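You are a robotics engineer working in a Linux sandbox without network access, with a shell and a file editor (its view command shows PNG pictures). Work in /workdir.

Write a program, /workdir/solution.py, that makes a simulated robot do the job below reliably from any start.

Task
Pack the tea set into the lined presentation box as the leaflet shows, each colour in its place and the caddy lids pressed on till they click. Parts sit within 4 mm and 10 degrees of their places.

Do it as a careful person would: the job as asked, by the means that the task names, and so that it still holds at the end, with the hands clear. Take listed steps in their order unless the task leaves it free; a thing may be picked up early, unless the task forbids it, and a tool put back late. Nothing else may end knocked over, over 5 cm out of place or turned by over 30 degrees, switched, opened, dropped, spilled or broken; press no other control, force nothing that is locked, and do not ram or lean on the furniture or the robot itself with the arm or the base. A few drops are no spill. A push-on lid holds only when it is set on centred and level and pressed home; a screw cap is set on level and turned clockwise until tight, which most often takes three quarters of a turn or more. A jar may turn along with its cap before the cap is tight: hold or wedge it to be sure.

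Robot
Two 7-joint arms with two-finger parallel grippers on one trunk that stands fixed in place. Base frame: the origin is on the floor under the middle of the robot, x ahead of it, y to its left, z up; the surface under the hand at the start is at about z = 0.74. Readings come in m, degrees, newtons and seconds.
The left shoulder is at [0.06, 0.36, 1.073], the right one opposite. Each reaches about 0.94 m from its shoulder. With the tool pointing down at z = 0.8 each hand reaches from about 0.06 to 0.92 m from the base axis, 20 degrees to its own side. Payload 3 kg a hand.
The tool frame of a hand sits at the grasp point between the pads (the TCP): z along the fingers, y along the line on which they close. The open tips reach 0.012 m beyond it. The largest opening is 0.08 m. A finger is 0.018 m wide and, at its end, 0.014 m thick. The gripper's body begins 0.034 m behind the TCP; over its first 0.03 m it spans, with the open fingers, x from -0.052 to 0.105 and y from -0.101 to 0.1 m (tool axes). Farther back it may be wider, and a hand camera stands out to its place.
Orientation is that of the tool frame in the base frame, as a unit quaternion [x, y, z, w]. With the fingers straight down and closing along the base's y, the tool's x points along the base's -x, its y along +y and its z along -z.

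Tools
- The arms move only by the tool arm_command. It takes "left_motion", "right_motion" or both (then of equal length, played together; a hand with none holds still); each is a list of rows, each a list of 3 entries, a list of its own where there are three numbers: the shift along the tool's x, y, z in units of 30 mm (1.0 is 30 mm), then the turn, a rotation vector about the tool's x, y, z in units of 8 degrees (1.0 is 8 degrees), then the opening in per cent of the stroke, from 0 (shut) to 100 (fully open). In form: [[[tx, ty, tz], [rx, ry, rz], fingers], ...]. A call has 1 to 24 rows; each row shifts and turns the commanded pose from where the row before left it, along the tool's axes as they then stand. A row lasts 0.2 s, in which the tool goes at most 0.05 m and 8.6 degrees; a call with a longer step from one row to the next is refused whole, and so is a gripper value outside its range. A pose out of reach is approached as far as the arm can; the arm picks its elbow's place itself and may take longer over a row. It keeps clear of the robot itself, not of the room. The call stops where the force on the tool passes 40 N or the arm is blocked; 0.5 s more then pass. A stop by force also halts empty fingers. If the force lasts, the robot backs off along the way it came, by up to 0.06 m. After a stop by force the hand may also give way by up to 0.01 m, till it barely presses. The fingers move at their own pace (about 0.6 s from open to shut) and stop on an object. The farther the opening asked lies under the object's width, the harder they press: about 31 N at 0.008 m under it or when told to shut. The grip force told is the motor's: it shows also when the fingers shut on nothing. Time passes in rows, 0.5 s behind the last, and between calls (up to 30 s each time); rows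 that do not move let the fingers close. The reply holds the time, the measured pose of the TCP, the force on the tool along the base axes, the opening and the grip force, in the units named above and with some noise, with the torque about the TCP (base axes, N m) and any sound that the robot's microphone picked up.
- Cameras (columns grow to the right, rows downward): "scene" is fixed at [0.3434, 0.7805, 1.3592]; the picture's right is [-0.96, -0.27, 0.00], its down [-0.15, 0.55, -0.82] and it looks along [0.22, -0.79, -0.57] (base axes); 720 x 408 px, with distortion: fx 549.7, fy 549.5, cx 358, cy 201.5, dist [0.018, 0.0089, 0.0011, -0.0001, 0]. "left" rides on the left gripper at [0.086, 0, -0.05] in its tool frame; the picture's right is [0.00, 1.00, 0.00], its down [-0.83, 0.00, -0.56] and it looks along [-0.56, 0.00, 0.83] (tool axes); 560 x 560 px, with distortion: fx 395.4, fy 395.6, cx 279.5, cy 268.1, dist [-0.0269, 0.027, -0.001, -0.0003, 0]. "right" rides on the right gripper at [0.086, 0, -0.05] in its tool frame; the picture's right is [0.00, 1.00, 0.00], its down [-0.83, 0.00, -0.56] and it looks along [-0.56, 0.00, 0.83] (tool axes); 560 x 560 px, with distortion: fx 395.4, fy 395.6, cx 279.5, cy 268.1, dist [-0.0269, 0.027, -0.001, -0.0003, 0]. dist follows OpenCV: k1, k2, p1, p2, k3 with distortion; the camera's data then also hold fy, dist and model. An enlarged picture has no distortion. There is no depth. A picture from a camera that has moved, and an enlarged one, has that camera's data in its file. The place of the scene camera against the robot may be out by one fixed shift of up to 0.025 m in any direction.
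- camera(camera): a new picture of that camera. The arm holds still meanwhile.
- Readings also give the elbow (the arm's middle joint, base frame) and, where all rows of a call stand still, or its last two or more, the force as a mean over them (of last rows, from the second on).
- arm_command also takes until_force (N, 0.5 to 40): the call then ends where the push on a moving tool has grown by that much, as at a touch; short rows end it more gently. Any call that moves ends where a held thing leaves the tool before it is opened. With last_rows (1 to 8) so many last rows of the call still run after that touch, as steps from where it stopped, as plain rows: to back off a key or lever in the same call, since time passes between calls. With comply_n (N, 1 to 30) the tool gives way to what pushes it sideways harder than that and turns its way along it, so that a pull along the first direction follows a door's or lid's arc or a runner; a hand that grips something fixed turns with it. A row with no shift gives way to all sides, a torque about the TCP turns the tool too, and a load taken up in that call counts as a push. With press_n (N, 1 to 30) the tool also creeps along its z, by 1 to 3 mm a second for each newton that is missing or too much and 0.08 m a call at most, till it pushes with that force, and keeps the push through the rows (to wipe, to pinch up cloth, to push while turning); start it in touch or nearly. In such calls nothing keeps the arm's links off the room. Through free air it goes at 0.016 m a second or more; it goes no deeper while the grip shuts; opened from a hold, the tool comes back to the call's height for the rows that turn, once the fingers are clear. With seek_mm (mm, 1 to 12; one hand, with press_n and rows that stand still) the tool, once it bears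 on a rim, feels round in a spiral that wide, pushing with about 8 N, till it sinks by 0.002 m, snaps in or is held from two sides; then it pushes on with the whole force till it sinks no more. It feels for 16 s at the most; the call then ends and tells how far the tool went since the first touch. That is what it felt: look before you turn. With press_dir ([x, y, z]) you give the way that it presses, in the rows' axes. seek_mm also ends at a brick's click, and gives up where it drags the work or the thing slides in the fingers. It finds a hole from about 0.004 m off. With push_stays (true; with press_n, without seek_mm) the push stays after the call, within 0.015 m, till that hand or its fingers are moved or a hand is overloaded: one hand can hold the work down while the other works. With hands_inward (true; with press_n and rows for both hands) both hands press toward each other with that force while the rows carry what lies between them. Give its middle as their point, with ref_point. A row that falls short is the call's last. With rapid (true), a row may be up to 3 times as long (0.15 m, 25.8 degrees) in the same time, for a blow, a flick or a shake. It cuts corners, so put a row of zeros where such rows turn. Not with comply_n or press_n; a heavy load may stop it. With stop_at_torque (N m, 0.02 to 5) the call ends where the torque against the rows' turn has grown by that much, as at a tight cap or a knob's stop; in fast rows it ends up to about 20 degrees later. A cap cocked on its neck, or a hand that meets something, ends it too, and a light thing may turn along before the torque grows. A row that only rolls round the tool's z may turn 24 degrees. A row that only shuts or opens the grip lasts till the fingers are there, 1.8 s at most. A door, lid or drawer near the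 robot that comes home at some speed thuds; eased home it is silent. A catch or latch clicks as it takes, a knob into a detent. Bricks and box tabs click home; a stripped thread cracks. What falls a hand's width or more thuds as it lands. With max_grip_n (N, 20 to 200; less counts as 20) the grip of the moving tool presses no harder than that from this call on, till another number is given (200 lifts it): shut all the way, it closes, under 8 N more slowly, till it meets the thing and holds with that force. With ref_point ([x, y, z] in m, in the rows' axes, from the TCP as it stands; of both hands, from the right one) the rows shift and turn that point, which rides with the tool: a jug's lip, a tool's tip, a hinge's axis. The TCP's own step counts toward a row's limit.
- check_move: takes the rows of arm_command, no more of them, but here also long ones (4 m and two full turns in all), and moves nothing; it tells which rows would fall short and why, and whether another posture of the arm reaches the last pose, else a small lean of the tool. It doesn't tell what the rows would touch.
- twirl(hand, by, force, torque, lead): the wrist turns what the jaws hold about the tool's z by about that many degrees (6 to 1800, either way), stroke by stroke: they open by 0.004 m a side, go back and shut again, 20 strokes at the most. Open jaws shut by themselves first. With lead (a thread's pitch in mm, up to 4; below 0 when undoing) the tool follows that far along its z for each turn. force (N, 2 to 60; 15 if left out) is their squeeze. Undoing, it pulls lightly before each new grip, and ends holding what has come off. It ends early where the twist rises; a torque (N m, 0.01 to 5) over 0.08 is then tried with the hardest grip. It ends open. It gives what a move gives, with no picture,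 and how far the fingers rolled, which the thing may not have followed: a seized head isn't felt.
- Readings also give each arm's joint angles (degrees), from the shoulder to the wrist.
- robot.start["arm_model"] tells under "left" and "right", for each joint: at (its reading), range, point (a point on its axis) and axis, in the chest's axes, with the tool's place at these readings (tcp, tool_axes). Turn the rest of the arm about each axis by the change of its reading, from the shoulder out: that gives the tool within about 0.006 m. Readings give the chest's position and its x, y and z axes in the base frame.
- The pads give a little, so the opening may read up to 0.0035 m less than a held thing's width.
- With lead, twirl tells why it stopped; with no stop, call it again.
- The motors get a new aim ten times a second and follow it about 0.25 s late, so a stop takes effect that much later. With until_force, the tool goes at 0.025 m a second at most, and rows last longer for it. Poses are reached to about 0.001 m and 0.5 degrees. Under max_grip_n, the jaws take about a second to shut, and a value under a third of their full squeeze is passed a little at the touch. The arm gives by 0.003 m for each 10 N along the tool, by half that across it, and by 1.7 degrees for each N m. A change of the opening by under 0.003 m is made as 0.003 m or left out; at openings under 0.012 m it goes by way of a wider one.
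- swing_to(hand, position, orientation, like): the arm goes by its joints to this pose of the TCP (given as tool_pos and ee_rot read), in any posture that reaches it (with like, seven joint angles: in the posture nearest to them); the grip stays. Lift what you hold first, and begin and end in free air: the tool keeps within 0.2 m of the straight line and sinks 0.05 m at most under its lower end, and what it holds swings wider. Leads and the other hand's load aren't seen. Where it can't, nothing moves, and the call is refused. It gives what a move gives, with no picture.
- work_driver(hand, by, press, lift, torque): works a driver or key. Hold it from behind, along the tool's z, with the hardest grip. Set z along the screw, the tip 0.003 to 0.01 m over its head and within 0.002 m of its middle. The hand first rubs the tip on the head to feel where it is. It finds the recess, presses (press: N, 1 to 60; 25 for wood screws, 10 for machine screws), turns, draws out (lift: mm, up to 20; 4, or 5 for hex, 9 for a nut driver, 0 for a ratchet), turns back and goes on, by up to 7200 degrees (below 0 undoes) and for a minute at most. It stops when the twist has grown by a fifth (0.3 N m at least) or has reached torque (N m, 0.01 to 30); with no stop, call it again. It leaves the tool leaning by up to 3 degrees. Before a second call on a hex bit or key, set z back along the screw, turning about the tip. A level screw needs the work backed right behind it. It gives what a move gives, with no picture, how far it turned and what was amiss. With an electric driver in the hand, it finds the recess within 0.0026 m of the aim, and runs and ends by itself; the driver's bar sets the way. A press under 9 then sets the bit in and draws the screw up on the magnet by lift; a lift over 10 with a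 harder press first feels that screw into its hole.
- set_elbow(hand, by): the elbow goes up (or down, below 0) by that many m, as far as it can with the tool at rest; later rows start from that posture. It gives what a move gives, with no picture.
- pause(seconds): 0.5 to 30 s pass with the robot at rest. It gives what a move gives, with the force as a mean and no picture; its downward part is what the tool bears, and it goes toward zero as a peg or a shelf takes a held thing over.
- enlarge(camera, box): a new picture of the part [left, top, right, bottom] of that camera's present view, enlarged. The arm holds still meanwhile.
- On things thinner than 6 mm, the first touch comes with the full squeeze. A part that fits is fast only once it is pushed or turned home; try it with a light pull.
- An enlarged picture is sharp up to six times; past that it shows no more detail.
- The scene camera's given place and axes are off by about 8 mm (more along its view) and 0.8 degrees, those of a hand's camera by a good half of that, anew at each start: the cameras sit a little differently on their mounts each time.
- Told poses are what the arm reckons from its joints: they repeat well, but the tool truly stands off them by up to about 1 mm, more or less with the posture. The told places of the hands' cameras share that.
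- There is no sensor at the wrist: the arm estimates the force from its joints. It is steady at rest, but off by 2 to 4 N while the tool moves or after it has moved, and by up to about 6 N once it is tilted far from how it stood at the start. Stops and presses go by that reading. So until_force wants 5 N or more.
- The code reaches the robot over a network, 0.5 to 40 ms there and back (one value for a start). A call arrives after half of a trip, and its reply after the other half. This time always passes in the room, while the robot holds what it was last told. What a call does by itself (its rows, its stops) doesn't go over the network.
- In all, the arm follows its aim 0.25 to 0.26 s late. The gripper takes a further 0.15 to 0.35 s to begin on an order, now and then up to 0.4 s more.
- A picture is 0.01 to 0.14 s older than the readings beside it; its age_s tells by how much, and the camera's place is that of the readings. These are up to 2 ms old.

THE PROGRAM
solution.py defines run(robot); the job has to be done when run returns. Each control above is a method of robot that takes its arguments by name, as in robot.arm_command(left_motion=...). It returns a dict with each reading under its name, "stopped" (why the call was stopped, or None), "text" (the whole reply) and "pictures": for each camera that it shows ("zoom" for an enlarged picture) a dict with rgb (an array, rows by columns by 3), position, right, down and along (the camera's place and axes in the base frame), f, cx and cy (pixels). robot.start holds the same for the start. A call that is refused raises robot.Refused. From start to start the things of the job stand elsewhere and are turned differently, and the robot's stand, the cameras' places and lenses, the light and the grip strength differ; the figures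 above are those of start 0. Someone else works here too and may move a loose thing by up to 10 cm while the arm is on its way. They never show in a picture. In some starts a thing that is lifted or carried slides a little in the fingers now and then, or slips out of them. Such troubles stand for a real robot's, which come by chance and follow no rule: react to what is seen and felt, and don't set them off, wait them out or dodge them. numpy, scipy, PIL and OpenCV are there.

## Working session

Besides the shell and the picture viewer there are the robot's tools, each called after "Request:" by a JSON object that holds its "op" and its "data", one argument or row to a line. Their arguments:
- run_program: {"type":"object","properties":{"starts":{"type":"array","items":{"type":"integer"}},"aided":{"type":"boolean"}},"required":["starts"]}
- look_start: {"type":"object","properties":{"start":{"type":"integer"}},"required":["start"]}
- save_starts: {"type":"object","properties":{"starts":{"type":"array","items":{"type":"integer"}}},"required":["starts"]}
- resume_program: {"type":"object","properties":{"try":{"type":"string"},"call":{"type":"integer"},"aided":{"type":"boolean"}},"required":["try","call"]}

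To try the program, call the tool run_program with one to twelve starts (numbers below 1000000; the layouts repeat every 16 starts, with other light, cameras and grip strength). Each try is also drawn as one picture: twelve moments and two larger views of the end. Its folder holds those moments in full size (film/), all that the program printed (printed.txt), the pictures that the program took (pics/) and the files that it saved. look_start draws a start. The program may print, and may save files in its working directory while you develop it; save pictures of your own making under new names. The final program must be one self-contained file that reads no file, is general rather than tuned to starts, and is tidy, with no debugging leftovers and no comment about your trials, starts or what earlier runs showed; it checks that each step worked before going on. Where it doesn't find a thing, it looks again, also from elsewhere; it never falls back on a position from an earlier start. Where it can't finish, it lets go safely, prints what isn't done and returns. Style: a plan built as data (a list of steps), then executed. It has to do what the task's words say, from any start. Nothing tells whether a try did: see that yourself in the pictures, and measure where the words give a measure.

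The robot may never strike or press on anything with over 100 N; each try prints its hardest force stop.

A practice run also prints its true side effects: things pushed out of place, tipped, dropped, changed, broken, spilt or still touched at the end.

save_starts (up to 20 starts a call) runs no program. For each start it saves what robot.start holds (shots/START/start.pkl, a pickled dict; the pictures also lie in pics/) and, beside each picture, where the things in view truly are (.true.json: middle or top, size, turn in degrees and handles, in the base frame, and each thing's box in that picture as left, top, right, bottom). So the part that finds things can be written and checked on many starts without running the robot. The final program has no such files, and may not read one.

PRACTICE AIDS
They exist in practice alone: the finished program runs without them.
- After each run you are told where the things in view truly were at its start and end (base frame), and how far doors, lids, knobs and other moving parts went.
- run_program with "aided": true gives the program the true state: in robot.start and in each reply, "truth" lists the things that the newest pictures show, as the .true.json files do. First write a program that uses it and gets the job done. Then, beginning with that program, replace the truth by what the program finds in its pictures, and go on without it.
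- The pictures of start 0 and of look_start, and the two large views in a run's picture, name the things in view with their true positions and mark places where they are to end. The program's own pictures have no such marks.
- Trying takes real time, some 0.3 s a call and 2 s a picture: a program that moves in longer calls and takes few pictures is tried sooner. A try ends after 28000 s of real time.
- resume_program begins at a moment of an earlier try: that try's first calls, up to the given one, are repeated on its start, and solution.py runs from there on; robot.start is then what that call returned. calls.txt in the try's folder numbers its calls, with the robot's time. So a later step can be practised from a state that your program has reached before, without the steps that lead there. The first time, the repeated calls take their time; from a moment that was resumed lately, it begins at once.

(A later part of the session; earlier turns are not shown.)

```bash
cd /workdir; cat src/30_scene.py
```

```text
# ---------------------------------------------------------------------------
# The scene: where everything is
# ---------------------------------------------------------------------------

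TABLE_HEIGHT = 0.74
WORK_AREA = (0.28, -0.56), (1.02, 0.50)
RACK_FLOOR = 5 * MM
RISE = [0, 0, 2 * MM, 0, 0, 0]


class Trouble(Exception):
    """Something did not go as expected; the job looks again and goes on from what it finds."""


class Thing:
    def __init__(self, name, sort, colour=None):
        self.name, self.kind, self.shape, self.colour = name, sort, sort.shape, colour
        self.pose = None        # where it was last seen
        self.lost = True        # it is not there any more, or has not been seen yet
        self.base = None        # the thing in or on which it sits, once it is packed

    @property
    def place(self):
        return self.pose[:3, 3]

    def skin(self):
        return apply(self.pose, self.shape.skin)


def colour_error(found, expected):
    """About 1 where a colour is too far off to be the expected one."""
    error = np.linalg.norm((found - expected) / [0.6, 0.2 + 0.25 * abs(expected[1]), 0.17])
    return error if np.isfinite(error) else 9.0


def best_turn(sort, pose, views):
    """The pose turned about its own axis so that the part's marks show best."""
    if not sort.marks:
        return pose
    turns = np.arange(0, 360, 3 if isinstance(sort.shape, Round) else 180)
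    poses, answer = pose @ level(0, 0, 0, turns), np.zeros(len(turns))
    for (points, weights), view in itertools.product(sort.marks, views):
        pixels = view.project(points @ poses[:, :3, :3].transpose(0, 2, 1) + pose[:3, 3])
        values, shown = (view.sample(pixels) / view.eye.wood @ weights).mean(1), view.shows(pixels).all(1)
        if shown.any():
            answer += shown * (values - np.median(values[shown])) / np.linalg.norm(view.origin - pose[:3, 3])
    if len(turns) > 2:
        answer = gaussian_filter1d(answer, 1.5, mode="wrap") - gaussian_filter1d(answer, 10, mode="wrap")
    return poses[answer.argmax()]


class Scene:
    def __init__(self):
        self.table = TABLE_HEIGHT
        self.parts = {name: Thing(name, *look) for name, look in PARTS.items()}
        self.box, self.leaflet, self.rack = Thing("box", BOX), Thing("leaflet", LEAFLET), Thing("rack", RACK)
        self.clutter = np.zeros((0, 3))     # the rough outline of whatever else stands about
        self.taken = np.zeros((0, 2))       # places that are not bare table

    def __getitem__(self, name):
        return self.box if name == "box" else self.parts[name]

    def known(self, but=None):
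        things = [self.box, self.leaflet, self.rack, *self.parts.values()]
        return [thing for thing in things if not thing.lost and thing is not but]

    def obstacles(self, but=None):
        return np.vstack([thing.skin() for thing in self.known(but)])

    def over_box(self, points, margin=0.0):
        return (np.abs(apply(inverse(self.box.pose), points)[..., :2]) < BOX.shape.half + margin).all(-1)

    def seat(self, step, poses=None):
        """Where a step's part belongs, with its base where it is or at one of the given poses."""
        x, y, z, turn = step.seat
        base = self[step.base].pose if poses is None else poses[self[step.base]]
        return level(*apply(base, np.array([x, y, z]) * MM), yaw_of(self.box.pose) + turn)

    def move(self, thing, pose):
        """Note a thing's new pose; what sits in it goes along."""
        for rider in self.parts.values():
            if rider.base is thing:
                self.move(rider, pose @ inverse(thing.pose) @ rider.pose)
        thing.pose, thing.lost = pose, False

    # -- measuring a thing whose place is roughly known

    def floor(self, thing, pose):
        """The height below which the outline of a thing at this pose is hidden by what it sits in."""
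        if thing.base not in (None, self.box):
            return thing.base.place[2] + thing.base.shape.height - 2 * MM
        if thing is not self.box and self.over_box(pose[:3, 3]):
            return self.table + Case.LINING + MM
        racked = thing.kind is COASTER and pose[2, 3] > self.table + RACK_FLOOR / 2
        return self.table + RACK.shape.height if racked else 0.0

    def clear_view(self, view, thing, pose):
        """The view without what stands in front of a thing at this pose."""
        view = view.copy()
        distance = np.linalg.norm((pose[:3, 3] - view.origin)[:2])
        for other in self.known(but=thing):
            if other is self.box:
                hides = not self.over_box(pose[:3, 3]) and self.over_box(np.linspace(pose[:3, 3], view.origin)).any()
            elif other in (self.leaflet, self.rack, thing.base):
                hides = False
            else:
                hides = (thing is self.box or other.base is thing
                         or np.linalg.norm((other.place - view.origin)[:2]) < distance)
            if hides:
                skin = other.skin()
                view.blank(skin[skin[:, 2] >= self.floor(other, other.pose) - 2 * MM])
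        return view

    def measure(self, thing, views, freedom, pose=None):
        """Fit a thing near a pose, or turned round there if that fits clearly better. A wrong colour scores nothing."""
        pose = thing.pose if pose is None else pose
        views = [self.clear_view(view, thing, pose) for view in views if view.covers(pose, thing.shape.span)]
        match = fit(thing.shape, pose, views, freedom, floor=self.floor(thing, pose))
        turned = best_turn(thing.kind, match.pose, views)
        if abs(wrap(yaw_of(turned) - yaw_of(match.pose))) > 6:
            other = fit(thing.shape, turned, views, freedom, floor=self.floor(thing, pose))
            match = other if other.score > match.score + 0.02 else match
        if thing.colour and match.seen:
            found = tint(views, apply(match.pose, thing.kind.paint))
            if np.isfinite(found).all() and colour_error(found, thing.colour) > 1.3:
                return match._replace(score=0.0)
        return match

    def remeasure(self, thing, views):
        """Measure a standing part again. Tells whether it was there."""
        match = self.measure(thing, views, standing(thing.kind, 4 * MM))
        thing.lost = match.score < 0.5 or match.seen < 0.25
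        if not thing.lost:
            self.move(thing, match.pose)
        return not thing.lost

    def measure_box(self, views, shift):
        """Measure the box again. Tells whether it may still be there."""
        pose = raised(self.box.pose, self.table - self.box.place[2])
        match = self.measure(self.box, views, on_table(shift, 250 * shift) + [RISE], pose)
        if match.score > 0.6 and match.seen > 0.08:
            self.move(self.box, match.pose)
        return match.score > 0.45 or match.seen < 0.15

    def measure_held(self, thing, view, hold):
        """A held part's pose in the tool's frame, or None. It may have slid and swung between the pads."""
        pose, (x, y, z) = view.tool @ hold, view.tool[:3, :3].T
        spin = np.r_[0, 0, 0, pose[:3, 2]] * (0.06 if isinstance(thing.shape, Round) else 0.02)
        best = None
        for slide, swing in ((2 * MM, 0.04), (7 * MM, 0.25), (12 * MM, 0.5)):
            freedom = [np.r_[slide * x, 0, 0, 0], np.r_[1.2 * MM * y, 0, 0, 0], np.r_[slide * z, 0, 0, 0],
                       np.r_[0, 0, 0, swing * y]] + ([spin] if thing.kind.turns else [])
            match = fit(thing.shape, pose, [view], freedom, pivot=view.tool[:3, 3])
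            if best is None or match.score > best.score + 0.05:
                best = match
            if best.score > 0.85:
                break
        return inverse(view.tool) @ best.pose if best.score > 0.45 else None

    def sits_right(self, step, views):
        """Whether the views show a packed part at its seat; None if they show too little of it."""
        part = self[step.part]
        match = self.measure(part, views, standing(part.kind, 3 * MM) + [RISE])
        if match.seen < 0.2:
            return None
        if match.score < 0.45:
            return False
        self.move(part, match.pose)
        off = inverse(self.seat(step)) @ match.pose
        turn = min((abs(wrap(yaw_of(off) - turn)) for turn in part.kind.turns or ()), default=0)
        return bool(np.linalg.norm(off[:2, 3]) < 3.2 * MM and abs(off[2, 3]) < 3 * MM and turn < 8)

    def review(self, views, area):
        """Measure again what the views show, and search the area for what is not where it was."""
        if not self.measure_box(views, 6 * MM):
            self.move(self.box, self.find_box(views).pose)
        loose = [thing for thing in self.parts.values() if thing.base is None]
        for thing in loose:
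            if not thing.lost and self.measure(thing, views, standing(thing.kind, MM)).seen > 0.7:
                self.remeasure(thing, views)
        for in_box in (False, True):
            self.search([thing for thing in loose if thing.lost], views, area, in_box)

    # -- searching

    def find_box(self, views):
        chart = Chart(*WORK_AREA, 4 * MM)
        field = edge_field(views, chart, self.table + Case.LINING)
        poses = propose(BOX.shape, field, chart, self.table, 3, np.arange(0, 360, 4))
        matches = [fit(BOX.shape, pose, views, on_table(8 * MM, 2)) for pose in poses]
        best = max(matches, key=lambda match: match.score * min(match.seen, 1), default=None)
        if not best or best.score < 0.2:
            raise Trouble("the box was not found")
        return best

    def find_leaflet(self, views):
        chart = Chart(*WORK_AREA, 4 * MM)
        poses = propose(LEAFLET.shape, edge_field(views, chart, self.table + 5 * MM), chart, self.table, 12,
                        np.arange(-40, 41, 2))
        freedom = [[8 * MM, 0, 0, 0, 0, 0], [0, 60 * MM, 0, 0, 0, 0], [0, 0, 0, 0, 0, 0.025]]
        matches = [fit(LEAFLET.shape, pose, views, freedom) for pose in poses]
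        best = max(matches, key=lambda match: match.score * min(match.seen, 1), default=None)
        if best and best.score > 0.55:
            self.move(self.leaflet, fit(LEAFLET.shape, best.pose, views, on_table(12 * MM, 0.5)).pose)

    def sightings(self, sort, views, chart, fields, foot):
        """Matches of one kind of part standing at this height, each with its colour."""
        top = round(foot + sort.shape.plan[0][0, 2], 3)
        if top not in fields:
            fields[top] = edge_field(views, chart, top)
        yaws = np.arange(0, 180, 4) if isinstance(sort.shape, Angular) else [0]
        for pose in propose(sort.shape, fields[top], chart, foot, 28 if sort is CUP else 14, yaws):
            in_box = self.over_box(pose[:3, 3])
            if in_box != (foot > self.table + RACK_FLOOR + MM):
                continue
            pose = best_turn(sort, pose, views)
            match = fit(sort.shape, pose, views, standing(sort, 2.5 * MM), floor=in_box * (self.table + Case.LINING))
            if match.score > 0.5 and match.seen > 0.45:
                yield match, tint(views, apply(match.pose, sort.paint))

    def search(self, things, views, area, in_box=False):
        """Share the best sightings out among lost parts: one spot each, the nearer to where it was, the better."""
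        chart, fields, offers = Chart(*area, 1.5 * MM), {}, []
        for sort in {id(thing.kind): thing.kind for thing in things}.values():
            feet = (Case.FLOOR, Case.LINING) if in_box else (0, RACK_FLOOR) if sort is COASTER else (0,)
            for foot in feet:
                for match, colour in self.sightings(sort, views, chart, fields, self.table + foot):
                    offers += [(thing, match, colour) for thing in things if thing.kind is sort]
        spots, best = [], {}
        for thing, match, colour in offers:
            place = match.pose[:3, 3]
            if colour_error(colour, thing.colour) > 1 or any(
                    overlap(other, place) for other in self.parts.values() if not other.lost):
                continue
            away = np.linalg.norm((place - (self.box if thing.pose is None else thing).place)[:2])
            worth = 1 + match.score - 0.3 * colour_error(colour, thing.colour) - 2 * away * (thing.kind is CUP)
            spot = next((k for k, other in enumerate(spots) if np.linalg.norm(other - place[:2]) < 14 * MM), len(spots))
            if spot == len(spots):
                spots.append(place[:2])
            key = things.index(thing), spot
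            if worth > best.get(key, (0,))[0]:
                best[key] = worth, match.pose
        table = np.zeros((len(things), len(spots)))
        for key, (worth, _) in best.items():
            table[key] = worth
        for key in zip(*linear_sum_assignment(-table)):
            if key in best:
                self.move(things[key[0]], best[key][1])

    def find_rack(self):
        """The rack lies under the coasters; they are numbered along it."""
        coasters = [thing for thing in self.parts.values() if thing.kind is COASTER and not thing.lost]
        if coasters:
            poses = sorted((thing.pose for thing in coasters), key=lambda pose: pose[:3, 3] @ coasters[0].pose[:3, 0])
            for thing, pose in zip(coasters, poses):
                thing.pose = pose
            self.move(self.rack, level(*np.mean(poses, 0)[:2, 3], self.table, yaw_of(poses[0])))

    def take_stock(self, views):
        """Calibrate each camera on the box, then find the leaflet, the parts and whatever else stands about."""
        groups = [[view for view in views if view.eye is eye] for eye in dict.fromkeys(view.eye for view in views)]
        poses = []
        for group in groups:
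            match = calibrate(group, BOX.shape, self.find_box(group).pose, 0.01)
            if match.score < 0.7:
                raise Trouble("the box was not found")
            poses.append(match.pose)
        if abs(np.mean(poses, 0)[2, 3] - self.table) > 3 * MM:
            self.table = np.mean(poses, 0)[2, 3]
        for group, pose in zip(groups, poses):
            self.move(self.box, calibrate(group, BOX.shape, raised(pose, self.table - pose[2, 3]), 0).pose)
            self.learn_wood(group)
        self.find_leaflet(views)
        self.search(list(self.parts.values()), views, WORK_AREA)
        self.find_rack()
        self.carve(views)

    def learn_wood(self, views):
        """The table's colour in one camera's pictures."""
        grid = np.stack(np.meshgrid(np.arange(0.33, 0.85, 0.02), np.arange(-0.36, 0.38, 0.02), self.table), -1)
        grid = grid.reshape(-1, 3)[~self.over_box(grid.reshape(-1, 3), 0.03)]
        views[0].eye.wood = np.median(np.vstack([colours(view, grid) for view in views]), 0)

    def carve(self, views):
        """Outline whatever else stands about: the space through which no view sees the bare table."""
        chart = Chart(np.array(WORK_AREA[0]) - 0.06, np.array(WORK_AREA[1]) + 0.04, 6 * MM)
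        cells = chart.places(*np.indices(chart.shape))
        explained = cKDTree(self.obstacles()[:, :2]).query(cells, distance_upper_bound=0.02)[0] < 13 * MM
        solid, layers, cross = ~explained, [], cv2.getStructuringElement(cv2.MORPH_CROSS, (3, 3))
        for height in np.arange(0, 0.125, 0.012):
            for view in views:
                flat, seen = view.flatten(chart, self.table + height)
                hue = np.log((flat + 8) / (view.eye.wood + 8)) @ OPPONENT
                glare = (flat[..., 0] > 235) & (flat[..., 2] < flat[..., 0] - 25) & (flat[..., 1] > 190)
                solid = solid & ~(seen & (glare | (np.abs(hue) < [0.9, 0.07, 0.11]).all(2)))
            solid = cv2.morphologyEx(solid.astype(np.uint8), cv2.MORPH_OPEN, cross) > 0
            if not layers:
                self.taken = cells[solid]
                solid = solid & ~verge(solid)
            wide = cv2.dilate(solid.astype(np.uint8), cross)
            shell = cells[wide > cv2.erode(wide, cross)]
            layers.append(np.c_[shell, np.full(len(shell), self.table + height + 6 * MM)])
        self.clutter = np.vstack(layers)


def verge(solid):
    """The strip of a chart just beyond the table's near and left edges, where nothing stands."""
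    rows, columns = np.indices(solid.shape)
    near, left = np.argmax(solid.mean(1) < 0.6), solid.shape[1] - np.argmax(solid.mean(0)[::-1] < 0.6)
    return (rows < near + 2) | ((columns >= left - 2) & (columns < left + 6))


def standing(sort, shift):
    """The freedom of a part that stands upright."""
    return on_table(shift, 5 if sort.turns else 0)


def overlap(thing, place):
    """Whether a sighting at this place is just the known thing."""
    return np.linalg.norm((thing.place - place)[:2]) < (12 if thing.kind is COASTER else 20) * MM
```

```bash
cd /workdir; cat src/40_reach.py src/50_planner.py
```

```text
# ---------------------------------------------------------------------------
# Reach and room: which poses a hand can take, and how it gets from one to another.
# A stance is a tool pose as (x, y, z, yaw, pitch, roll), with the yaw counted the way the wrist has to turn.
# ---------------------------------------------------------------------------

RELEASE_PLAYS = np.array([12, 6, 2.4]) * MM


def pose_of(stances):
    return frame(attitude(stances[..., 3:]), stances[..., :3])


def between(start, end, stride, turn):
    """Evenly spaced stances after the start, up to the end, no further apart than the stride and the turn."""
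    change = end - start
    count = int(max(np.linalg.norm(change[:3]) / stride, np.linalg.norm(change[3:]) / turn)) + 1
    return np.linspace(start, end, count + 1)[1:]


class Arm:
    """The reach of one arm with its elbow up."""
    UPPER, FORE, FLANGE, OFFSET = 0.3266, 0.3928, 0.207, 0.088

    def __init__(self, shoulder):
        self.shoulder, self.side = np.array(shoulder), np.sign(shoulder[1])

    def forearm(self, wrist):
        span = np.linalg.norm(wrist, axis=-1)
        bend = np.arccos(np.clip((span ** 2 + self.FORE ** 2 - self.UPPER ** 2) / (2 * span * self.FORE), -1, 1))
        slope = (np.arcsin(wrist[..., 2] / span) - bend - np.radians(12.1))[..., None]
        return np.cos(slope) * unit(wrist * [1, 1, 0]) + np.sin(slope) * UP

    def posture(self, tools):
        """The wrist's place as seen from the shoulder, and how far it swings, bends and twists from mid-range."""
        ahead = tools[..., :3, 2]
        flange = tools[..., :3, 3] - self.FLANGE * ahead - self.shoulder
        across = unit(np.cross(ahead, flange * [1, 1, 0]))
        out = np.cross(across, ahead)
        forearm = self.forearm(flange - self.OFFSET * out)
        bend = np.arctan2(dot(forearm, out), dot(forearm, ahead))
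        swing = np.arctan2(dot(forearm, across), np.maximum(dot(forearm, out), 0.25))
        twist = np.degrees(np.arctan2(dot(tools[..., :3, 0], across), -dot(tools[..., :3, 0], out)))
        wrist = flange - self.OFFSET * (np.cos(swing)[..., None] * out + np.sin(swing)[..., None] * across)
        return wrist, self.side * np.degrees(swing), np.degrees(bend), wrap(self.side * twist + 45)

    def strain(self, tools):
        """The price of holding these poses; infinite where the arm can't."""
        wrist, swing, bend, twist = self.posture(tools)
        return (np.interp(np.linalg.norm(wrist, axis=-1), [0.2, 0.69, 0.71, 0.7178], [0, 0, 0.6, 2], np.inf, np.inf)
                + np.interp(np.abs(swing), [15, 45], [0, 2], right=np.inf)
                + np.interp(bend, [-15, 0, 12], [6, 3, 0], left=np.inf)
                + np.interp(np.abs(twist), [159, 161], [0, 0.5], right=np.inf)
                + np.interp(np.abs(twist + swing), [140, 159, 164, 205], [0, 1, 4, 6], right=np.inf)
                + np.interp(self.side * tools[..., 1, 3], [-0.28, -0.1], [1, 0], left=np.inf))

    def stance(self, tools):
        angles = angles_of(tools[..., :3, :3])
        out = tools[..., :3, 3] - self.shoulder
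        middle = np.degrees(np.arctan2(out[..., 1], out[..., 0])) - 45 * self.side
        angles[..., 0] = middle + wrap(angles[..., 0] - middle)
        return np.concatenate([tools[..., :3, 3], angles], -1)

    def drawn_in(self, stance, radius):
        """The stance moved toward the shoulder till it is within this radius of it."""
        out = (stance[:3] - self.shoulder)[:2]
        return np.r_[self.shoulder[:2] + out * min(1, radius / np.linalg.norm(out)), stance[2:]]


class Room:
    """What a hand has to keep off: the table, things at given poses, and the clutter, whose outline is only rough."""

    def __init__(self, scene, poses):
        points = np.vstack([np.zeros(3)] + [apply(pose, thing.shape.skin) for thing, pose in poses.items()]) - MM * UP
        self.table, self.points, self.clutter = scene.table, np.asfortranarray(points), np.asfortranarray(scene.clutter)
        self.tall = cKDTree(self.points[self.points[:, 2] > self.table + 0.035])

    def gap(self, tools, boxes, limit):
        boxes, rise = np.asarray(boxes), tools[:, 2, :3]
        lowest = (rise @ boxes.sum(1).T - np.abs(rise) @ (boxes[:, 1] - boxes[:, 0]).T).min(1) / 2 + tools[:, 2, 3]
        return np.minimum(gaps(self.points, tools, boxes, limit), lowest - self.table + MM)

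    def body_gap(self, arm, tools, limit):
        wrist = arm.shoulder + arm.posture(tools)[0]
        return np.minimum(self.gap(tools, HAND_BOXES, limit), self.tall.query(wrist, distance_upper_bound=0.1)[0] - 0.075)

    def rate(self, arm, tools, grasps, letting_go=False):
        """The price of gripping or letting go at each tool pose, and the opening that leaves the most room there."""
        plays, ease = (RELEASE_PLAYS, 1.2 * MM) if letting_go else (grasps.plays, 0)
        price, opening = arm.strain(tools), np.zeros(len(tools))
        live = np.isfinite(price)
        if live.any():
            price[live] += crowding(self.body_gap(arm, tools[live], 7 * MM))
            live = np.isfinite(price)
        if live.any():
            fingers = [finger_boxes(grasps.width + play) for play in plays]
            room = np.array([self.gap(tools[live], boxes, min(play / 2 + MM, 7 * MM))
                             for boxes, play in zip(fingers, plays)])
            clutter = gaps(self.clutter, tools[live], [*HAND_BOXES, *fingers[0]], 10 * MM)
            price[live] += crowding(room.max(0) + ease) + np.interp(clutter / MM, [-10, 0, 10], [7, 3, 0])
            opening[live] = grasps.width + plays[room.argmax(0)]
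        return price, opening

    def route(self, arm, start, goal, boxes, loaded):
        """Stances from one tool pose to another: up, across as low as is safe, and down. The boxes ride along."""
        start, goal = arm.stance(start), arm.stance(goal)
        best, best_price = None, np.inf
        lowest = self.table + 0.06 - (np.vstack([corners(box) for box in boxes]) @ attitude(start[3:])[2]).min()
        for height, (detour, radius), upright in itertools.product(
                (0, 0.02, 0.04, 0.07, 0.11, 0.16, 0.23), enumerate((1.0, 0.76, 0.68, 0.6)), (False, True)):
            price = 8 * height + 0.3 * detour + 0.2 * upright
            if price >= best_price or (upright and loaded):
                continue
            first, last = (np.r_[end[:2], max(end[2], lowest + height), end[3:]] for end in (start, goal))
            across = [first, arm.drawn_in(first, radius), arm.drawn_in(last, radius), last]
            if upright:
                across[1:3] = [stance * [1, 1, 1, 1, 0, 0] for stance in across[1:3]]
            stances = np.vstack([between(a, b, 0.02, 7) for a, b in zip(across, across[1:])])
            tools = pose_of(stances)
            price += np.minimum(arm.strain(tools).max() / 3, 20) + 20 * (np.abs(arm.stance(tools) - stances).max() > 90)
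            if price < best_price:
                gap = min(self.body_gap(arm, tools, 0.02).min(), self.gap(tools, boxes, 0.02).min())
                clutter = gaps(self.clutter, tools, [*HAND_BOXES, *boxes], 0.02).min()
                price += np.interp(gap / MM, [-10, 2, 8, 20], [60, 8, 3, 0]) + np.interp(clutter / MM, [0, 20], [4, 0])
            if price < best_price:
                best, best_price = [start, *across, goal], price
        if best_price > 18:
            raise Trouble("there is no clear way for the hand")
        return best


# ---------------------------------------------------------------------------
# Choosing the next move
# ---------------------------------------------------------------------------

# A pick is a way to take a part up; if it isn't direct, the part is set down on the table to be taken anew.
Pick = namedtuple("Pick", "price step hand grasps tool hold opening direct", defaults=(False,))
# A put is a way to set the held part down at a pose; it is let go `drop` above that.
Put = namedtuple("Put", "price pose opening drop")

REGRIP_PRICE = 3.0
ANY_TURN = np.arange(0, 360, 10)


def cheapest(options):
    return min((option for option in options if option and np.isfinite(option.price)),
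               key=lambda option: option.price, default=None)


class Planner:
    def __init__(self, scene, hands):
        self.scene, self.hands = scene, hands

    def room(self, part=None, packed=(), without=()):
        """The room round a part as it is now, or as it will be once some steps are done."""
        poses = {thing: thing.pose for thing in self.scene.known(but=part) if thing not in without}
        for step in packed:
            if self.scene[step.part] is not part:
                poses[self.scene[step.part]] = self.scene.seat(step, poses)
        return Room(self.scene, poses)

    def seats(self, step, turns):
        """The poses at which a step's part may be let go, and how far above its seat they are."""
        drops = np.repeat(sorted({0, step.slack * MM}), len(turns))
        return self.scene.seat(step) @ level(0, 0, 0, np.resize(turns, len(drops))), drops

    def rate_picks(self, part, hand, grasps, room):
        tools = part.pose @ grasps.tools
        price, opening = room.rate(hand.arm, tools, grasps)
        live = np.isfinite(price)
        if grasps.rough and live.any():
            bulk = [[part.shape.skin.min(0), part.shape.skin.max(0)]]
            swept = np.minimum(gaps(room.points, (tools @ grasps.holds)[live], bulk, MM),
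                               gaps(room.points, tools[live], finger_boxes(grasps.width + grasps.plays[-1] / 2), MM))
            price[live] += np.interp(swept / MM, [-6, 0], [8, 0], left=np.inf)
        return price + grasps.prices + hand.effort(tools), opening

    def rate_seat(self, step, hand, grasps, room):
        """The price of packing the part with each of these grasps."""
        turns = self.scene[step.part].kind.turns
        poses, drops = self.seats(step, turns or (0,))
        prices = np.min([room.rate(hand.arm, raised(pose, drop) @ grasps.tools, grasps, True)[0] + 0.7 * (drop > 0)
                         for pose, drop in zip(poses, drops)], 0)
        return prices if turns else np.full(len(prices), prices.min())

    def search(self, step, room, onward, limit=np.inf):
        """The cheapest pick below a limit, where onward(hand, grasps, prices) adds the price of what follows."""
        part, best = self.scene[step.part], None
        for grasps, hand in itertools.product(part.kind.grasps, self.hands):
            if grasps.prices.min() >= limit:
                break
            price, opening = self.rate_picks(part, hand, grasps, room)
            if price.min() < limit:
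                price = price + onward(hand, grasps, price)
            k = price.argmin()
            if price[k] < limit:
                limit = price[k]
                best = Pick(limit, step, hand, grasps, part.pose @ grasps.tools[k], grasps.holds[k], opening[k])
        return best

    def any_pick(self, step, room):
        return self.search(step, room, lambda *_: 0)

    def direct(self, step):
        room = self.room(self.scene[step.part])
        pick = self.search(step, room, lambda hand, grasps, _:
                           np.inf if grasps.rough else self.rate_seat(step, hand, grasps, room))
        return pick and pick._replace(direct=True)

    def ideal(self, step):
        """The hand and grasp that will pack a step's part best; the tool is given in the part's frame."""
        part = self.scene[step.part]
        room, best = self.room(part, [other for other in PLAN if other.stage < step.stage]), None
        for grasps, hand in itertools.product(part.kind.grasps, self.hands):
            if not grasps.rough and not (best and grasps.prices.min() >= best.price):
                price = grasps.prices + self.rate_seat(step, hand, grasps, room)
                k = price.argmin()
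                best = cheapest([best, Pick(price[k], step, hand, grasps, grasps.tools[k], grasps.holds[k], None)])
        return best

    def relay(self, step, limit=np.inf):
        """The best way to bring a part to where it is easier to take."""
        part, ideal = self.scene[step.part], self.ideal(step)
        extra = REGRIP_PRICE + (ideal.price if ideal else 0)

        def onward(hand, grasps, prices):
            put = self.rest(step, hand, grasps, grasps.holds[prices.argmin()], ideal)
            return np.where(np.arange(len(prices)) == prices.argmin(), put.price if put else np.inf, np.inf)

        pick = self.search(step, self.room(part), onward, limit - extra)
        return pick and pick._replace(price=pick.price + extra)

    def seat(self, step, hand, grasps, hold):
        """The best way to pack the part that the hand holds; `hold` is the part's pose in the tool's frame."""
        part = self.scene[step.part]
        poses, drops = self.seats(step, part.kind.turns or ANY_TURN)
        if part.kind.turns is None:
            poses = poses @ level(0, 0, 0, wrap(yaw_of(hand.tool @ hold) - yaw_of(poses[0])))
        tools = raised(poses, drops) @ inverse(hold)
        price, opening = self.room(part).rate(hand.arm, tools, grasps, True)
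        return cheapest(map(Put, price + 0.7 * (drops > 0) + hand.effort(tools), poses, opening, drops))

    def free_spots(self, part, room, hands):
        """Open places on the table, well apart, each with its price."""
        chart = Chart((0.36, -0.36), (0.82, 0.36), 0.015)
        spots = chart.places(*np.indices(chart.shape)).reshape(-1, 2)
        free = cKDTree(np.vstack([room.points[:, :2], self.scene.taken])).query(spots)[0] - part.shape.span
        price = np.interp(free, [0.015, 0.04, 0.08], [3, 0.8, 0], left=np.inf)
        price += np.linalg.norm(spots - part.place[:2], axis=1)
        for hand in hands:
            price += np.interp(np.linalg.norm(spots - hand.arm.shoulder[:2], axis=1), [0.35, 0.48, 0.72, 0.8],
                               [1, 0, 0, 1], right=np.inf)
        while np.isfinite(price.min()):
            spot = spots[price.argmin()]
            yield spot, price.min()
            price[np.linalg.norm(spots - spot, axis=1) < 0.07] = np.inf

    def rest(self, step, hand, grasps, hold, ideal):
        """The best way to set the held part down on the table, so that its ideal grasp can take it from there."""
        part, best = self.scene[step.part], None
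        room = self.room(part)
        spots = self.free_spots(part, room, [hand, ideal.hand] if ideal else [hand])
        for spot, spot_price in itertools.islice(spots, 10):
            if best and spot_price >= best.price - 0.3:
                break
            poses = level(*spot, self.scene.table, ANY_TURN)
            price, opening = room.rate(hand.arm, poses @ inverse(hold), grasps, True)
            if ideal:
                onward = room.rate(ideal.hand.arm, poses @ ideal.tool, ideal.grasps)[0]
                price += onward if part.kind.turns else onward.min()
            price += spot_price + np.abs(wrap(ANY_TURN - yaw_of(part.pose))) / 600
            best = cheapest([best, *map(Put, price, poses, opening, itertools.repeat(0))])
        return best

    def early(self, stage):
        """A pick that fetches a later part now, because the packed box would be in the way of the hand by then."""
        for step in PLAN:
            part = self.scene[step.part]
            if step.stage > stage and part.base is None and not part.lost:
                then = self.any_pick(step, self.room(part, [other for other in PLAN if other.stage <= step.stage]))
                if not then or then.price > 7:
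                    now = self.any_pick(step, self.room(part))
                    pick = now and (not then or now.price < then.price - 2) and self.relay(step)
                    if pick:
                        return pick
        return None

    def unblock(self, step):
        """A pick that takes away a loose part which is in the way of the hand."""
        part = self.scene[step.part]
        loose = {self.scene[other.part]: other for other in PLAN if other is not step
                 and not self.scene[other.part].lost and self.scene[other.part].base is None}
        pick = self.any_pick(step, self.room(part, without=loose))
        for thing, other in loose.items() if pick else ():
            if gaps(thing.skin(), pick.tool[None], [*HAND_BOXES, *finger_boxes(pick.opening)], 7 * MM) < 4 * MM:
                away = self.relay(other)
                if away:
                    return away
        return None

    def choose(self, steps):
        """The pick that gets on best with these steps: the first that is easy, or else the least hard."""
        options = []
        for step in steps:
            pick = self.direct(step)
            if not pick or pick.price > REGRIP_PRICE + 1:
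                pick = self.relay(step, pick.price if pick else np.inf) or pick
            if pick and pick.price < 7:
                return pick
            options.append(pick)
        return cheapest(options) or next(filter(None, map(self.unblock, steps)), None)
```

```bash
cd /workdir; cat src/60_hand.py src/70_job.py
```

```text
# ---------------------------------------------------------------------------
# A hand: its moves, its grip and its camera
# ---------------------------------------------------------------------------

FULL_OPENING = WIDEST * MM
CAMERA_PLACE, CAMERA_SQUINT = np.array([86, 0, -50]) * MM, 34.2
TOUCH_N = 7

# grasps: the family of grasps that holds the part;  hold: the part's pose in the tool's frame
Load = namedtuple("Load", "step part grasps hold")


class Hand:
    def __init__(self, robot, name):
        self.robot, self.name, self.eye, self.load = robot, name, Eye(), None
        self.arm = Arm(np.add(robot.start["chest position"], robot.start["arm_model"][name]["point"][0]))
        self.home = pose_of(np.array([0.38, 0.47 * self.arm.side, 1.08, 0, 0, 0]))
        self.opening, self.heard = FULL_OPENING, ""
        self.read(robot.start)

    def read(self, reply):
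        self.tool = frame(Rotation.from_quat(reply[self.name + "_ee_rot"]).as_matrix(), reply[self.name + "_tool_pos"])
        self.width = reply[self.name + "_grip_width"]
        self.heard += reply.get("heard") or ""

    def near(self, tool, distance, angle):
        change = inverse(self.tool) @ tool
        return (np.linalg.norm(change[:3, 3]) < distance
                and np.degrees(Rotation.from_matrix(change[:3, :3]).magnitude()) < angle)

    def effort(self, tools):
        """A small price for going to each pose, so that of equal choices the nearest one wins."""
        change = self.arm.stance(tools) - self.arm.stance(self.tool)
        way, turn = np.linalg.norm(change[..., :2], axis=-1), np.linalg.norm(change[..., 3:], axis=-1)
        return way + turn / 500 + 0.4 * ((way > 0.01) | (turn > 4))

    def holding(self):
        grasps = self.load.grasps
        return max(MM, grasps.width - 5 * MM) < self.width < grasps.width + (12 if grasps.rough else 4) * MM

    def clicked(self):
        return "snap" in self.heard or "click" in self.heard

    def boxes(self):
        """The fingers and their load, in the tool's frame."""
        if not self.load:
            return finger_boxes(max(self.width, self.opening))
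        skin = apply(self.load.hold, self.load.part.shape.skin)
        return np.vstack([finger_boxes(self.width), [[skin.min(0), skin.max(0)]]])

    def play(self, poses, **options):
        """Go through these poses, a row each. Tells whether the arm was stopped on the way."""
        steps = inverse(np.vstack([[self.tool], poses[:-1]])) @ poses
        turns = np.degrees(Rotation.from_matrix(steps[:, :3, :3]).as_rotvec())
        fingers = float(min(100, 100 * self.opening / FULL_OPENING))
        rows = [[(step[:3, 3] / 0.03).tolist(), (turn / 8).tolist(), fingers] for step, turn in zip(steps, turns)]
        for first in range(0, len(rows), 24):
            try:
                reply = self.robot.arm_command(**{self.name + "_motion": rows[first:first + 24]}, **options)
            except self.robot.Refused as refusal:
                raise Trouble(f"a move was refused: {refusal}") from refusal
            self.read(reply)
            if self.load and not self.holding():
                raise Trouble(f"the {self.load.part.name} slipped out of the fingers")
            if reply["stopped"]:
                return True
        return False

    def follow(self, stances, stride=0.045):
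        """Go through free air by way of these stances, with a short rest at each, and make sure of the arrival."""
        goal = pose_of(stances[-1])
        for _ in range(3):
            way = [self.arm.stance(self.tool)]
            for stance in stances:
                if np.abs((stance - way[-1]) / [MM, MM, MM, 1, 1, 1]).max() > 1:
                    way += [*between(way[-1], stance, stride, 7.2), stance]
            if self.play(pose_of(np.array(way[1:] + way[-1:]))):
                raise Trouble("the hand met something on its way")
            if self.near(goal, 3 * MM, 1.5):
                return
            if not self.near(goal, 0.05, 20):
                break
            stances = stances[-1:]
        raise Trouble("the hand did not get to where it was sent")

    def lift(self, height, stride=0.012):
        self.follow([self.arm.stance(raised(self.tool, height))], stride)

    def slide(self, poses, stride, force=TOUCH_N):
        """Go gently through these poses till something is felt. Tells whether something was."""
        stances = self.arm.stance(np.array([self.tool, *poses]))
        way = np.vstack([between(a, b, stride, 2) for a, b in zip(stances, stances[1:])])
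        return self.play(pose_of(way), until_force=force)

    def lower(self, tool, stride):
        """Get right above a pose and go down to it. Tells whether something was felt on the way."""
        return self.slide([raised(tool, max(0, self.tool[2, 3] - tool[2, 3] - MM)), tool], stride)

    def feel_in(self):
        """Feel round for the hole on whose rim the load has caught, and ease off afterwards."""
        self.play(self.tool[None], press_n=9, seek_mm=4, press_dir=(-self.tool[2, :3]).tolist())

    def grip(self, opening):
        self.opening = opening
        self.play(self.tool[None])

    def look(self):
        """A picture, taken once the arm has come to rest."""
        picture = self.robot.camera(camera=self.name)["pictures"][self.name]
        return View(picture, self.eye, self.tool, self.width)

    def viewpoint(self, target, distance, yaw, elevation):
        """The tool pose from which the camera looks down at a target; the yaw counts toward the arm's own side."""
        rotation = attitude([yaw * self.arm.side, 90 - elevation - CAMERA_SQUINT, 0])
        along = turn_matrix([0, -CAMERA_SQUINT, 0])[:, 2]
        return frame(rotation, target - rotation @ (CAMERA_PLACE + distance * along))


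# ---------------------------------------------------------------------------
# The job
# ---------------------------------------------------------------------------

# Each hand's views of the table: (x, y toward its own side, distance, yaw, elevation)
SURVEY = [(0.45, 0.24, 0.42, 0, 80), (0.78, 0.27, 0.45, 0, 62), (0.76, 0.03, 0.46, -25, 60),
          (0.50, 0.00, 0.40, -70, 75), (0.80, 0.02, 0.40, -185, 88), (0.82, 0.32, 0.40, -170, 88)]
# Views of one place: (yaw, elevation)
GLANCES = [(0, 75), (-75, 75), (-165, 85), (0, 58), (40, 65), (-40, 62), (-120, 80)]

HOVER = 70 * MM         # a part is looked at from this far above its grasp
POISE = 28 * MM         # and, with its seat, from this far above where the two first touch
CLICK_N = (22, 30)
TRIES = 7


class Job:
    def __init__(self, robot):
        self.hands = [Hand(robot, "left"), Hand(robot, "right")]
        self.scene = Scene()
        self.planner = Planner(self.scene, self.hands)
        self.setbacks = dict.fromkeys(PLAN, 0)

    # -- getting about and looking

    def go(self, hand, tool):
        room = self.planner.room(hand.load and hand.load.part)
        hand.follow(room.route(hand.arm, hand.tool, tool, hand.boxes(), bool(hand.load)))

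    def park(self, hand):
        if not hand.near(hand.home, 0.02, 10):
            self.go(hand, hand.home)

    def travel(self, hand, tool):
        """Take one hand somewhere, with the other out of its way."""
        self.park(self.hands[1 - self.hands.index(hand)])
        self.go(hand, tool)

    def view_from(self, hand, tool):
        self.travel(hand, tool)
        view = hand.look()
        if hand.load:
            view.blank(apply(hand.tool, corners(hand.boxes()[-1], 4 * MM)))
        return view

    def survey(self, shift=0.0):
        views = []
        for hand in self.hands:
            hand.opening = FULL_OPENING
            views += [self.view_from(hand, hand.viewpoint([x + shift, y * hand.arm.side, self.scene.table], *angle))
                      for x, y, *angle in SURVEY]
        return views

    def glance(self, place, count, hand=None):
        """A few views of one place, from different sides."""
        hand = hand or min(self.hands, key=lambda hand: np.linalg.norm(hand.arm.shoulder - place))
        hand.opening = hand.opening if hand.load else FULL_OPENING
        tools = np.array([hand.viewpoint([*place[:2], self.scene.table], 0.33, *angle) for angle in GLANCES])
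        price = hand.arm.strain(tools) + 9 * (self.planner.room().body_gap(hand.arm, tools, 0.03) < 0.02)
        return [self.view_from(hand, tool) for tool in tools[price < 3][:count]]

    def take_stock(self):
        for shift in (0.0, -0.04, 0.02):
            try:
                return self.scene.take_stock(self.survey(shift))
            except Trouble as trouble:
                print(f"{trouble}; looking again")
        raise Trouble("the table could not be made out")

    def find(self, part):
        """Look for a part round where it last was, and failing that, all over the table."""
        if part.pose is not None:
            self.scene.review(self.glance(part.place, 3), (part.place[:2] - 0.17, part.place[:2] + 0.17))
        if part.lost:
            self.scene.review(self.survey(-0.02), WORK_AREA)
        if part.lost:
            raise Trouble(f"the {part.name} was not found")

    # -- taking a part up

    def approach(self, pick):
        """Look at the part from above its grasp and choose the grasp again, till the choice stands."""
        part = self.scene[pick.step.part]
        for _ in range(3):
            hand, hand.opening = pick.hand, pick.opening
            if not self.scene.remeasure(part, [self.view_from(hand, raised(pick.tool, HOVER))]):
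                raise Trouble(f"the {part.name} is not where it was")
            again = self.planner.direct(pick.step) if pick.direct else self.planner.relay(pick.step)
            if not again or again.price > pick.price + REGRIP_PRICE:
                break
            pick = again
            if pick.hand is hand and hand.near(raised(pick.tool, HOVER), 15 * MM, 12):
                return pick
        raise Trouble(f"the {part.name} needs another grasp")

    def take(self, pick):
        hand, part = pick.hand, self.scene[pick.step.part]
        if abs(pick.opening - hand.opening) > MM:
            hand.grip(pick.opening)
        if hand.lower(raised(pick.tool, 26 * MM), 5 * MM) or hand.lower(pick.tool, 3 * MM):
            if hand.tool[2, 3] > pick.tool[2, 3] + 2 * MM:
                part.lost = True
                raise Trouble(f"the hand met something above the {part.name}")
        hand.grip(0)
        hand.load = Load(pick.step, part, pick.grasps, pick.hold)
        if not hand.holding():
            hand.load, part.lost = None, True
            hand.grip(pick.opening)
            raise Trouble(f"the {part.name} was not gripped")
        hand.lift(0.03)

    # -- setting it down

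    def let_go(self, hand, opening, pose):
        part, hand.load = hand.load.part, None
        self.scene.move(part, pose)
        hand.grip(opening)
        hand.lift(HOVER)

    def sight_load(self, hand):
        """Measure how the hand holds its part. Gives the picture without the part, or None if it wasn't made out."""
        view, part = hand.look(), hand.load.part
        hold = self.scene.measure_held(part, view, hand.load.hold)
        if hold is None:
            return None
        hand.load = hand.load._replace(hold=hold)
        view.blank(apply(hand.tool @ hold, part.shape.skin * 1.04))
        return view

    def set_aside(self, hand):
        """Stand the held part on a free spot of the table, or else back where it came from."""
        if not hand.load.grasps.rough:
            self.sight_load(hand)
        step, part, grasps, hold = hand.load
        for tries_left in (3, 2, 1, 0):
            put = tries_left and self.planner.rest(step, hand, grasps, hold, self.planner.ideal(step))
            put = put or Put(0, part.pose, grasps.width + grasps.plays[-1], 0)
            tool = put.pose @ inverse(hold)
            self.travel(hand, raised(tool, 0.05))
            if not hand.lower(raised(tool, 14 * MM), 5 * MM) or not tries_left:
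                hand.lower(raised(tool, -5 * MM), 2.5 * MM)
                return self.let_go(hand, put.opening, put.pose)
            self.scene.taken = np.vstack([self.scene.taken, put.pose[:2, 3]])
            hand.lift(0.04)

    def sight_base(self, hand, view):
        """Measure what the held part goes into. Tells whether it was where it had been."""
        base = self.scene[hand.load.step.base]
        if base is self.scene.box:
            return self.scene.measure_box([view], 2 * MM) or self.scene.measure_box([view], 10 * MM)
        match = self.scene.measure(base, [view], standing(base.kind, 3 * MM) + [RISE])
        if match.score > 0.5:
            self.scene.move(base, match.pose)
        return match.score > 0.5

    def insert(self, hand, put, feel):
        """Lower the held part into its seat, and press it home if it clicks. Tells whether it went in."""
        step, seat = hand.load.step, put.pose @ inverse(hand.load.hold)

        def caught():
            return hand.tool[2, 3] - seat[2, 3] > max(put.drop + 2.5 * MM, 4 * MM)

        hand.heard = ""
        if hand.lower(raised(seat, (step.entry + 6) * MM), 5 * MM):
            return False
        hand.lower(raised(seat, put.drop or -2.5 * MM), 2 * MM)
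        if caught() and feel:
            hand.feel_in()
        if not step.click:
            return not caught()
        for force in CLICK_N:
            if not hand.clicked() and not caught():
                hand.slide([raised(hand.tool, -force * 0.5 * MM)], MM, force)
        return hand.clicked()

    def pack(self, hand):
        step, part, grasps, _ = hand.load
        misses = 0

        def poise():
            put = self.planner.seat(step, hand, grasps, hand.load.hold)
            return put, put and raised(put.pose, step.entry * MM + POISE) @ inverse(hand.load.hold)

        for _ in range(5):
            put, above = poise()
            if not put or misses == 3:
                break
            self.travel(hand, above)
            view = self.sight_load(hand)
            if not view:
                break
            if not self.sight_base(hand, view):
                self.scene.review(self.glance(self.scene.box.place, 2, hand), WORK_AREA)
            put, above = poise()
            if put and hand.near(above, 8 * MM, 5):
                if self.insert(hand, put, feel=misses > 0):
                    self.let_go(hand, put.opening, put.pose)
                    part.base = self.scene[step.base]
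                    return self.confirm(step, [hand.look()])
                misses += 1
                hand.lift(above[2, 3] - hand.tool[2, 3])
        raise Trouble(f"the {part.name} did not go in")

    def confirm(self, step, views):
        """Make sure that a packed part sits at its seat, with more views if these leave a doubt."""
        part = self.scene[step.part]
        if self.scene.sits_right(step, views):
            return
        views = self.glance(part.place, 3)
        self.scene.measure_box(views, 6 * MM)
        if self.scene.sits_right(step, views) is False:
            part.base = None
            self.scene.remeasure(part, views)
            raise Trouble(f"the {part.name} does not sit right")

    # -- working through the plan

    def free(self, hand):
        """Raise a hand clear of the things, and rid it of its load."""
        if hand.load and not hand.holding():
            part, pose, hand.load = hand.load.part, hand.tool @ hand.load.hold, None
            part.pose, part.lost = level(*pose[:2, 3], self.scene.table), True
        if hand.tool[2, 3] < self.scene.table + 0.1:
            hand.lift(self.scene.table + 0.12 - hand.tool[2, 3])
        if hand.load:
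            self.set_aside(hand)

    def attempt(self, task, *arguments):
        """Do a task, and tell whether that went well. After a setback both hands are made free again."""
        tasks = [lambda: task(*arguments)] + 3 * [lambda: [self.free(hand) for hand in self.hands]]
        for number, action in enumerate(tasks):
            try:
                action()
                return number == 0
            except Trouble as trouble:
                print(trouble)
        return False

    def due(self, stage):
        """The steps of a stage that are not done, can be done, and have not been given up."""
        return [step for step in PLAN if step.stage == stage and self.scene[step.part].base is None
                and (step.base == "box" or self.scene[step.base].base) and self.setbacks[step] < TRIES]

    def carry_out(self, pick):
        pick = self.approach(pick)
        self.take(pick)
        if pick.direct:
            self.pack(pick.hand)
        else:
            self.set_aside(pick.hand)

    def try_pick(self, pick, step):
        went_well = self.attempt(self.carry_out, pick)
        self.setbacks[step] += 0.5 * (not pick.direct) if went_well else 1

    def work(self, stage):
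        """Pack the parts of one stage, after fetching those of later stages that it would shut in."""
        while (pick := self.planner.early(stage)) and self.setbacks[pick.step] < 2:
            self.try_pick(pick, pick.step)
        while steps := self.due(stage):
            step = next((step for step in steps if self.scene[step.part].lost), None)
            if step:
                self.setbacks[step] += 0.25 if self.attempt(self.find, self.scene[step.part]) else TRIES / 3
            elif pick := self.planner.choose(steps):
                self.try_pick(pick, pick.step if pick.step in steps else steps[0])
            else:
                print(f"there is no way to take the {steps[0].part}")
                self.setbacks[steps[0]] += TRIES / 2
                self.scene[steps[0].part].lost = True

    def inspect(self):
        """Look the box over. Tells whether all that was packed still sits right."""
        views = self.glance(self.scene.box.place, 3)
        self.scene.review(views, WORK_AREA)
        covered = [part.base for part in self.scene.parts.values()]
        return all([self.attempt(self.confirm, step, views) for step in PLAN
                    if self.scene[step.part].base and self.scene[step.part] not in covered])

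    def execute(self):
        self.take_stock()
        for _ in range(3):
            for stage in sorted({step.stage for step in PLAN}):
                self.work(stage)
            if self.inspect():
                break

    def withdraw(self):
        for hand in self.hands:
            hand.opening = FULL_OPENING
            self.park(hand)


def run(robot):
    job = Job(robot)
    job.attempt(job.execute)
    job.attempt(job.withdraw)
    left = [step.part for step in PLAN if job.scene[step.part].base is None]
    print("Not packed: " + ", ".join(left) if left else "The tea set is packed.")
```

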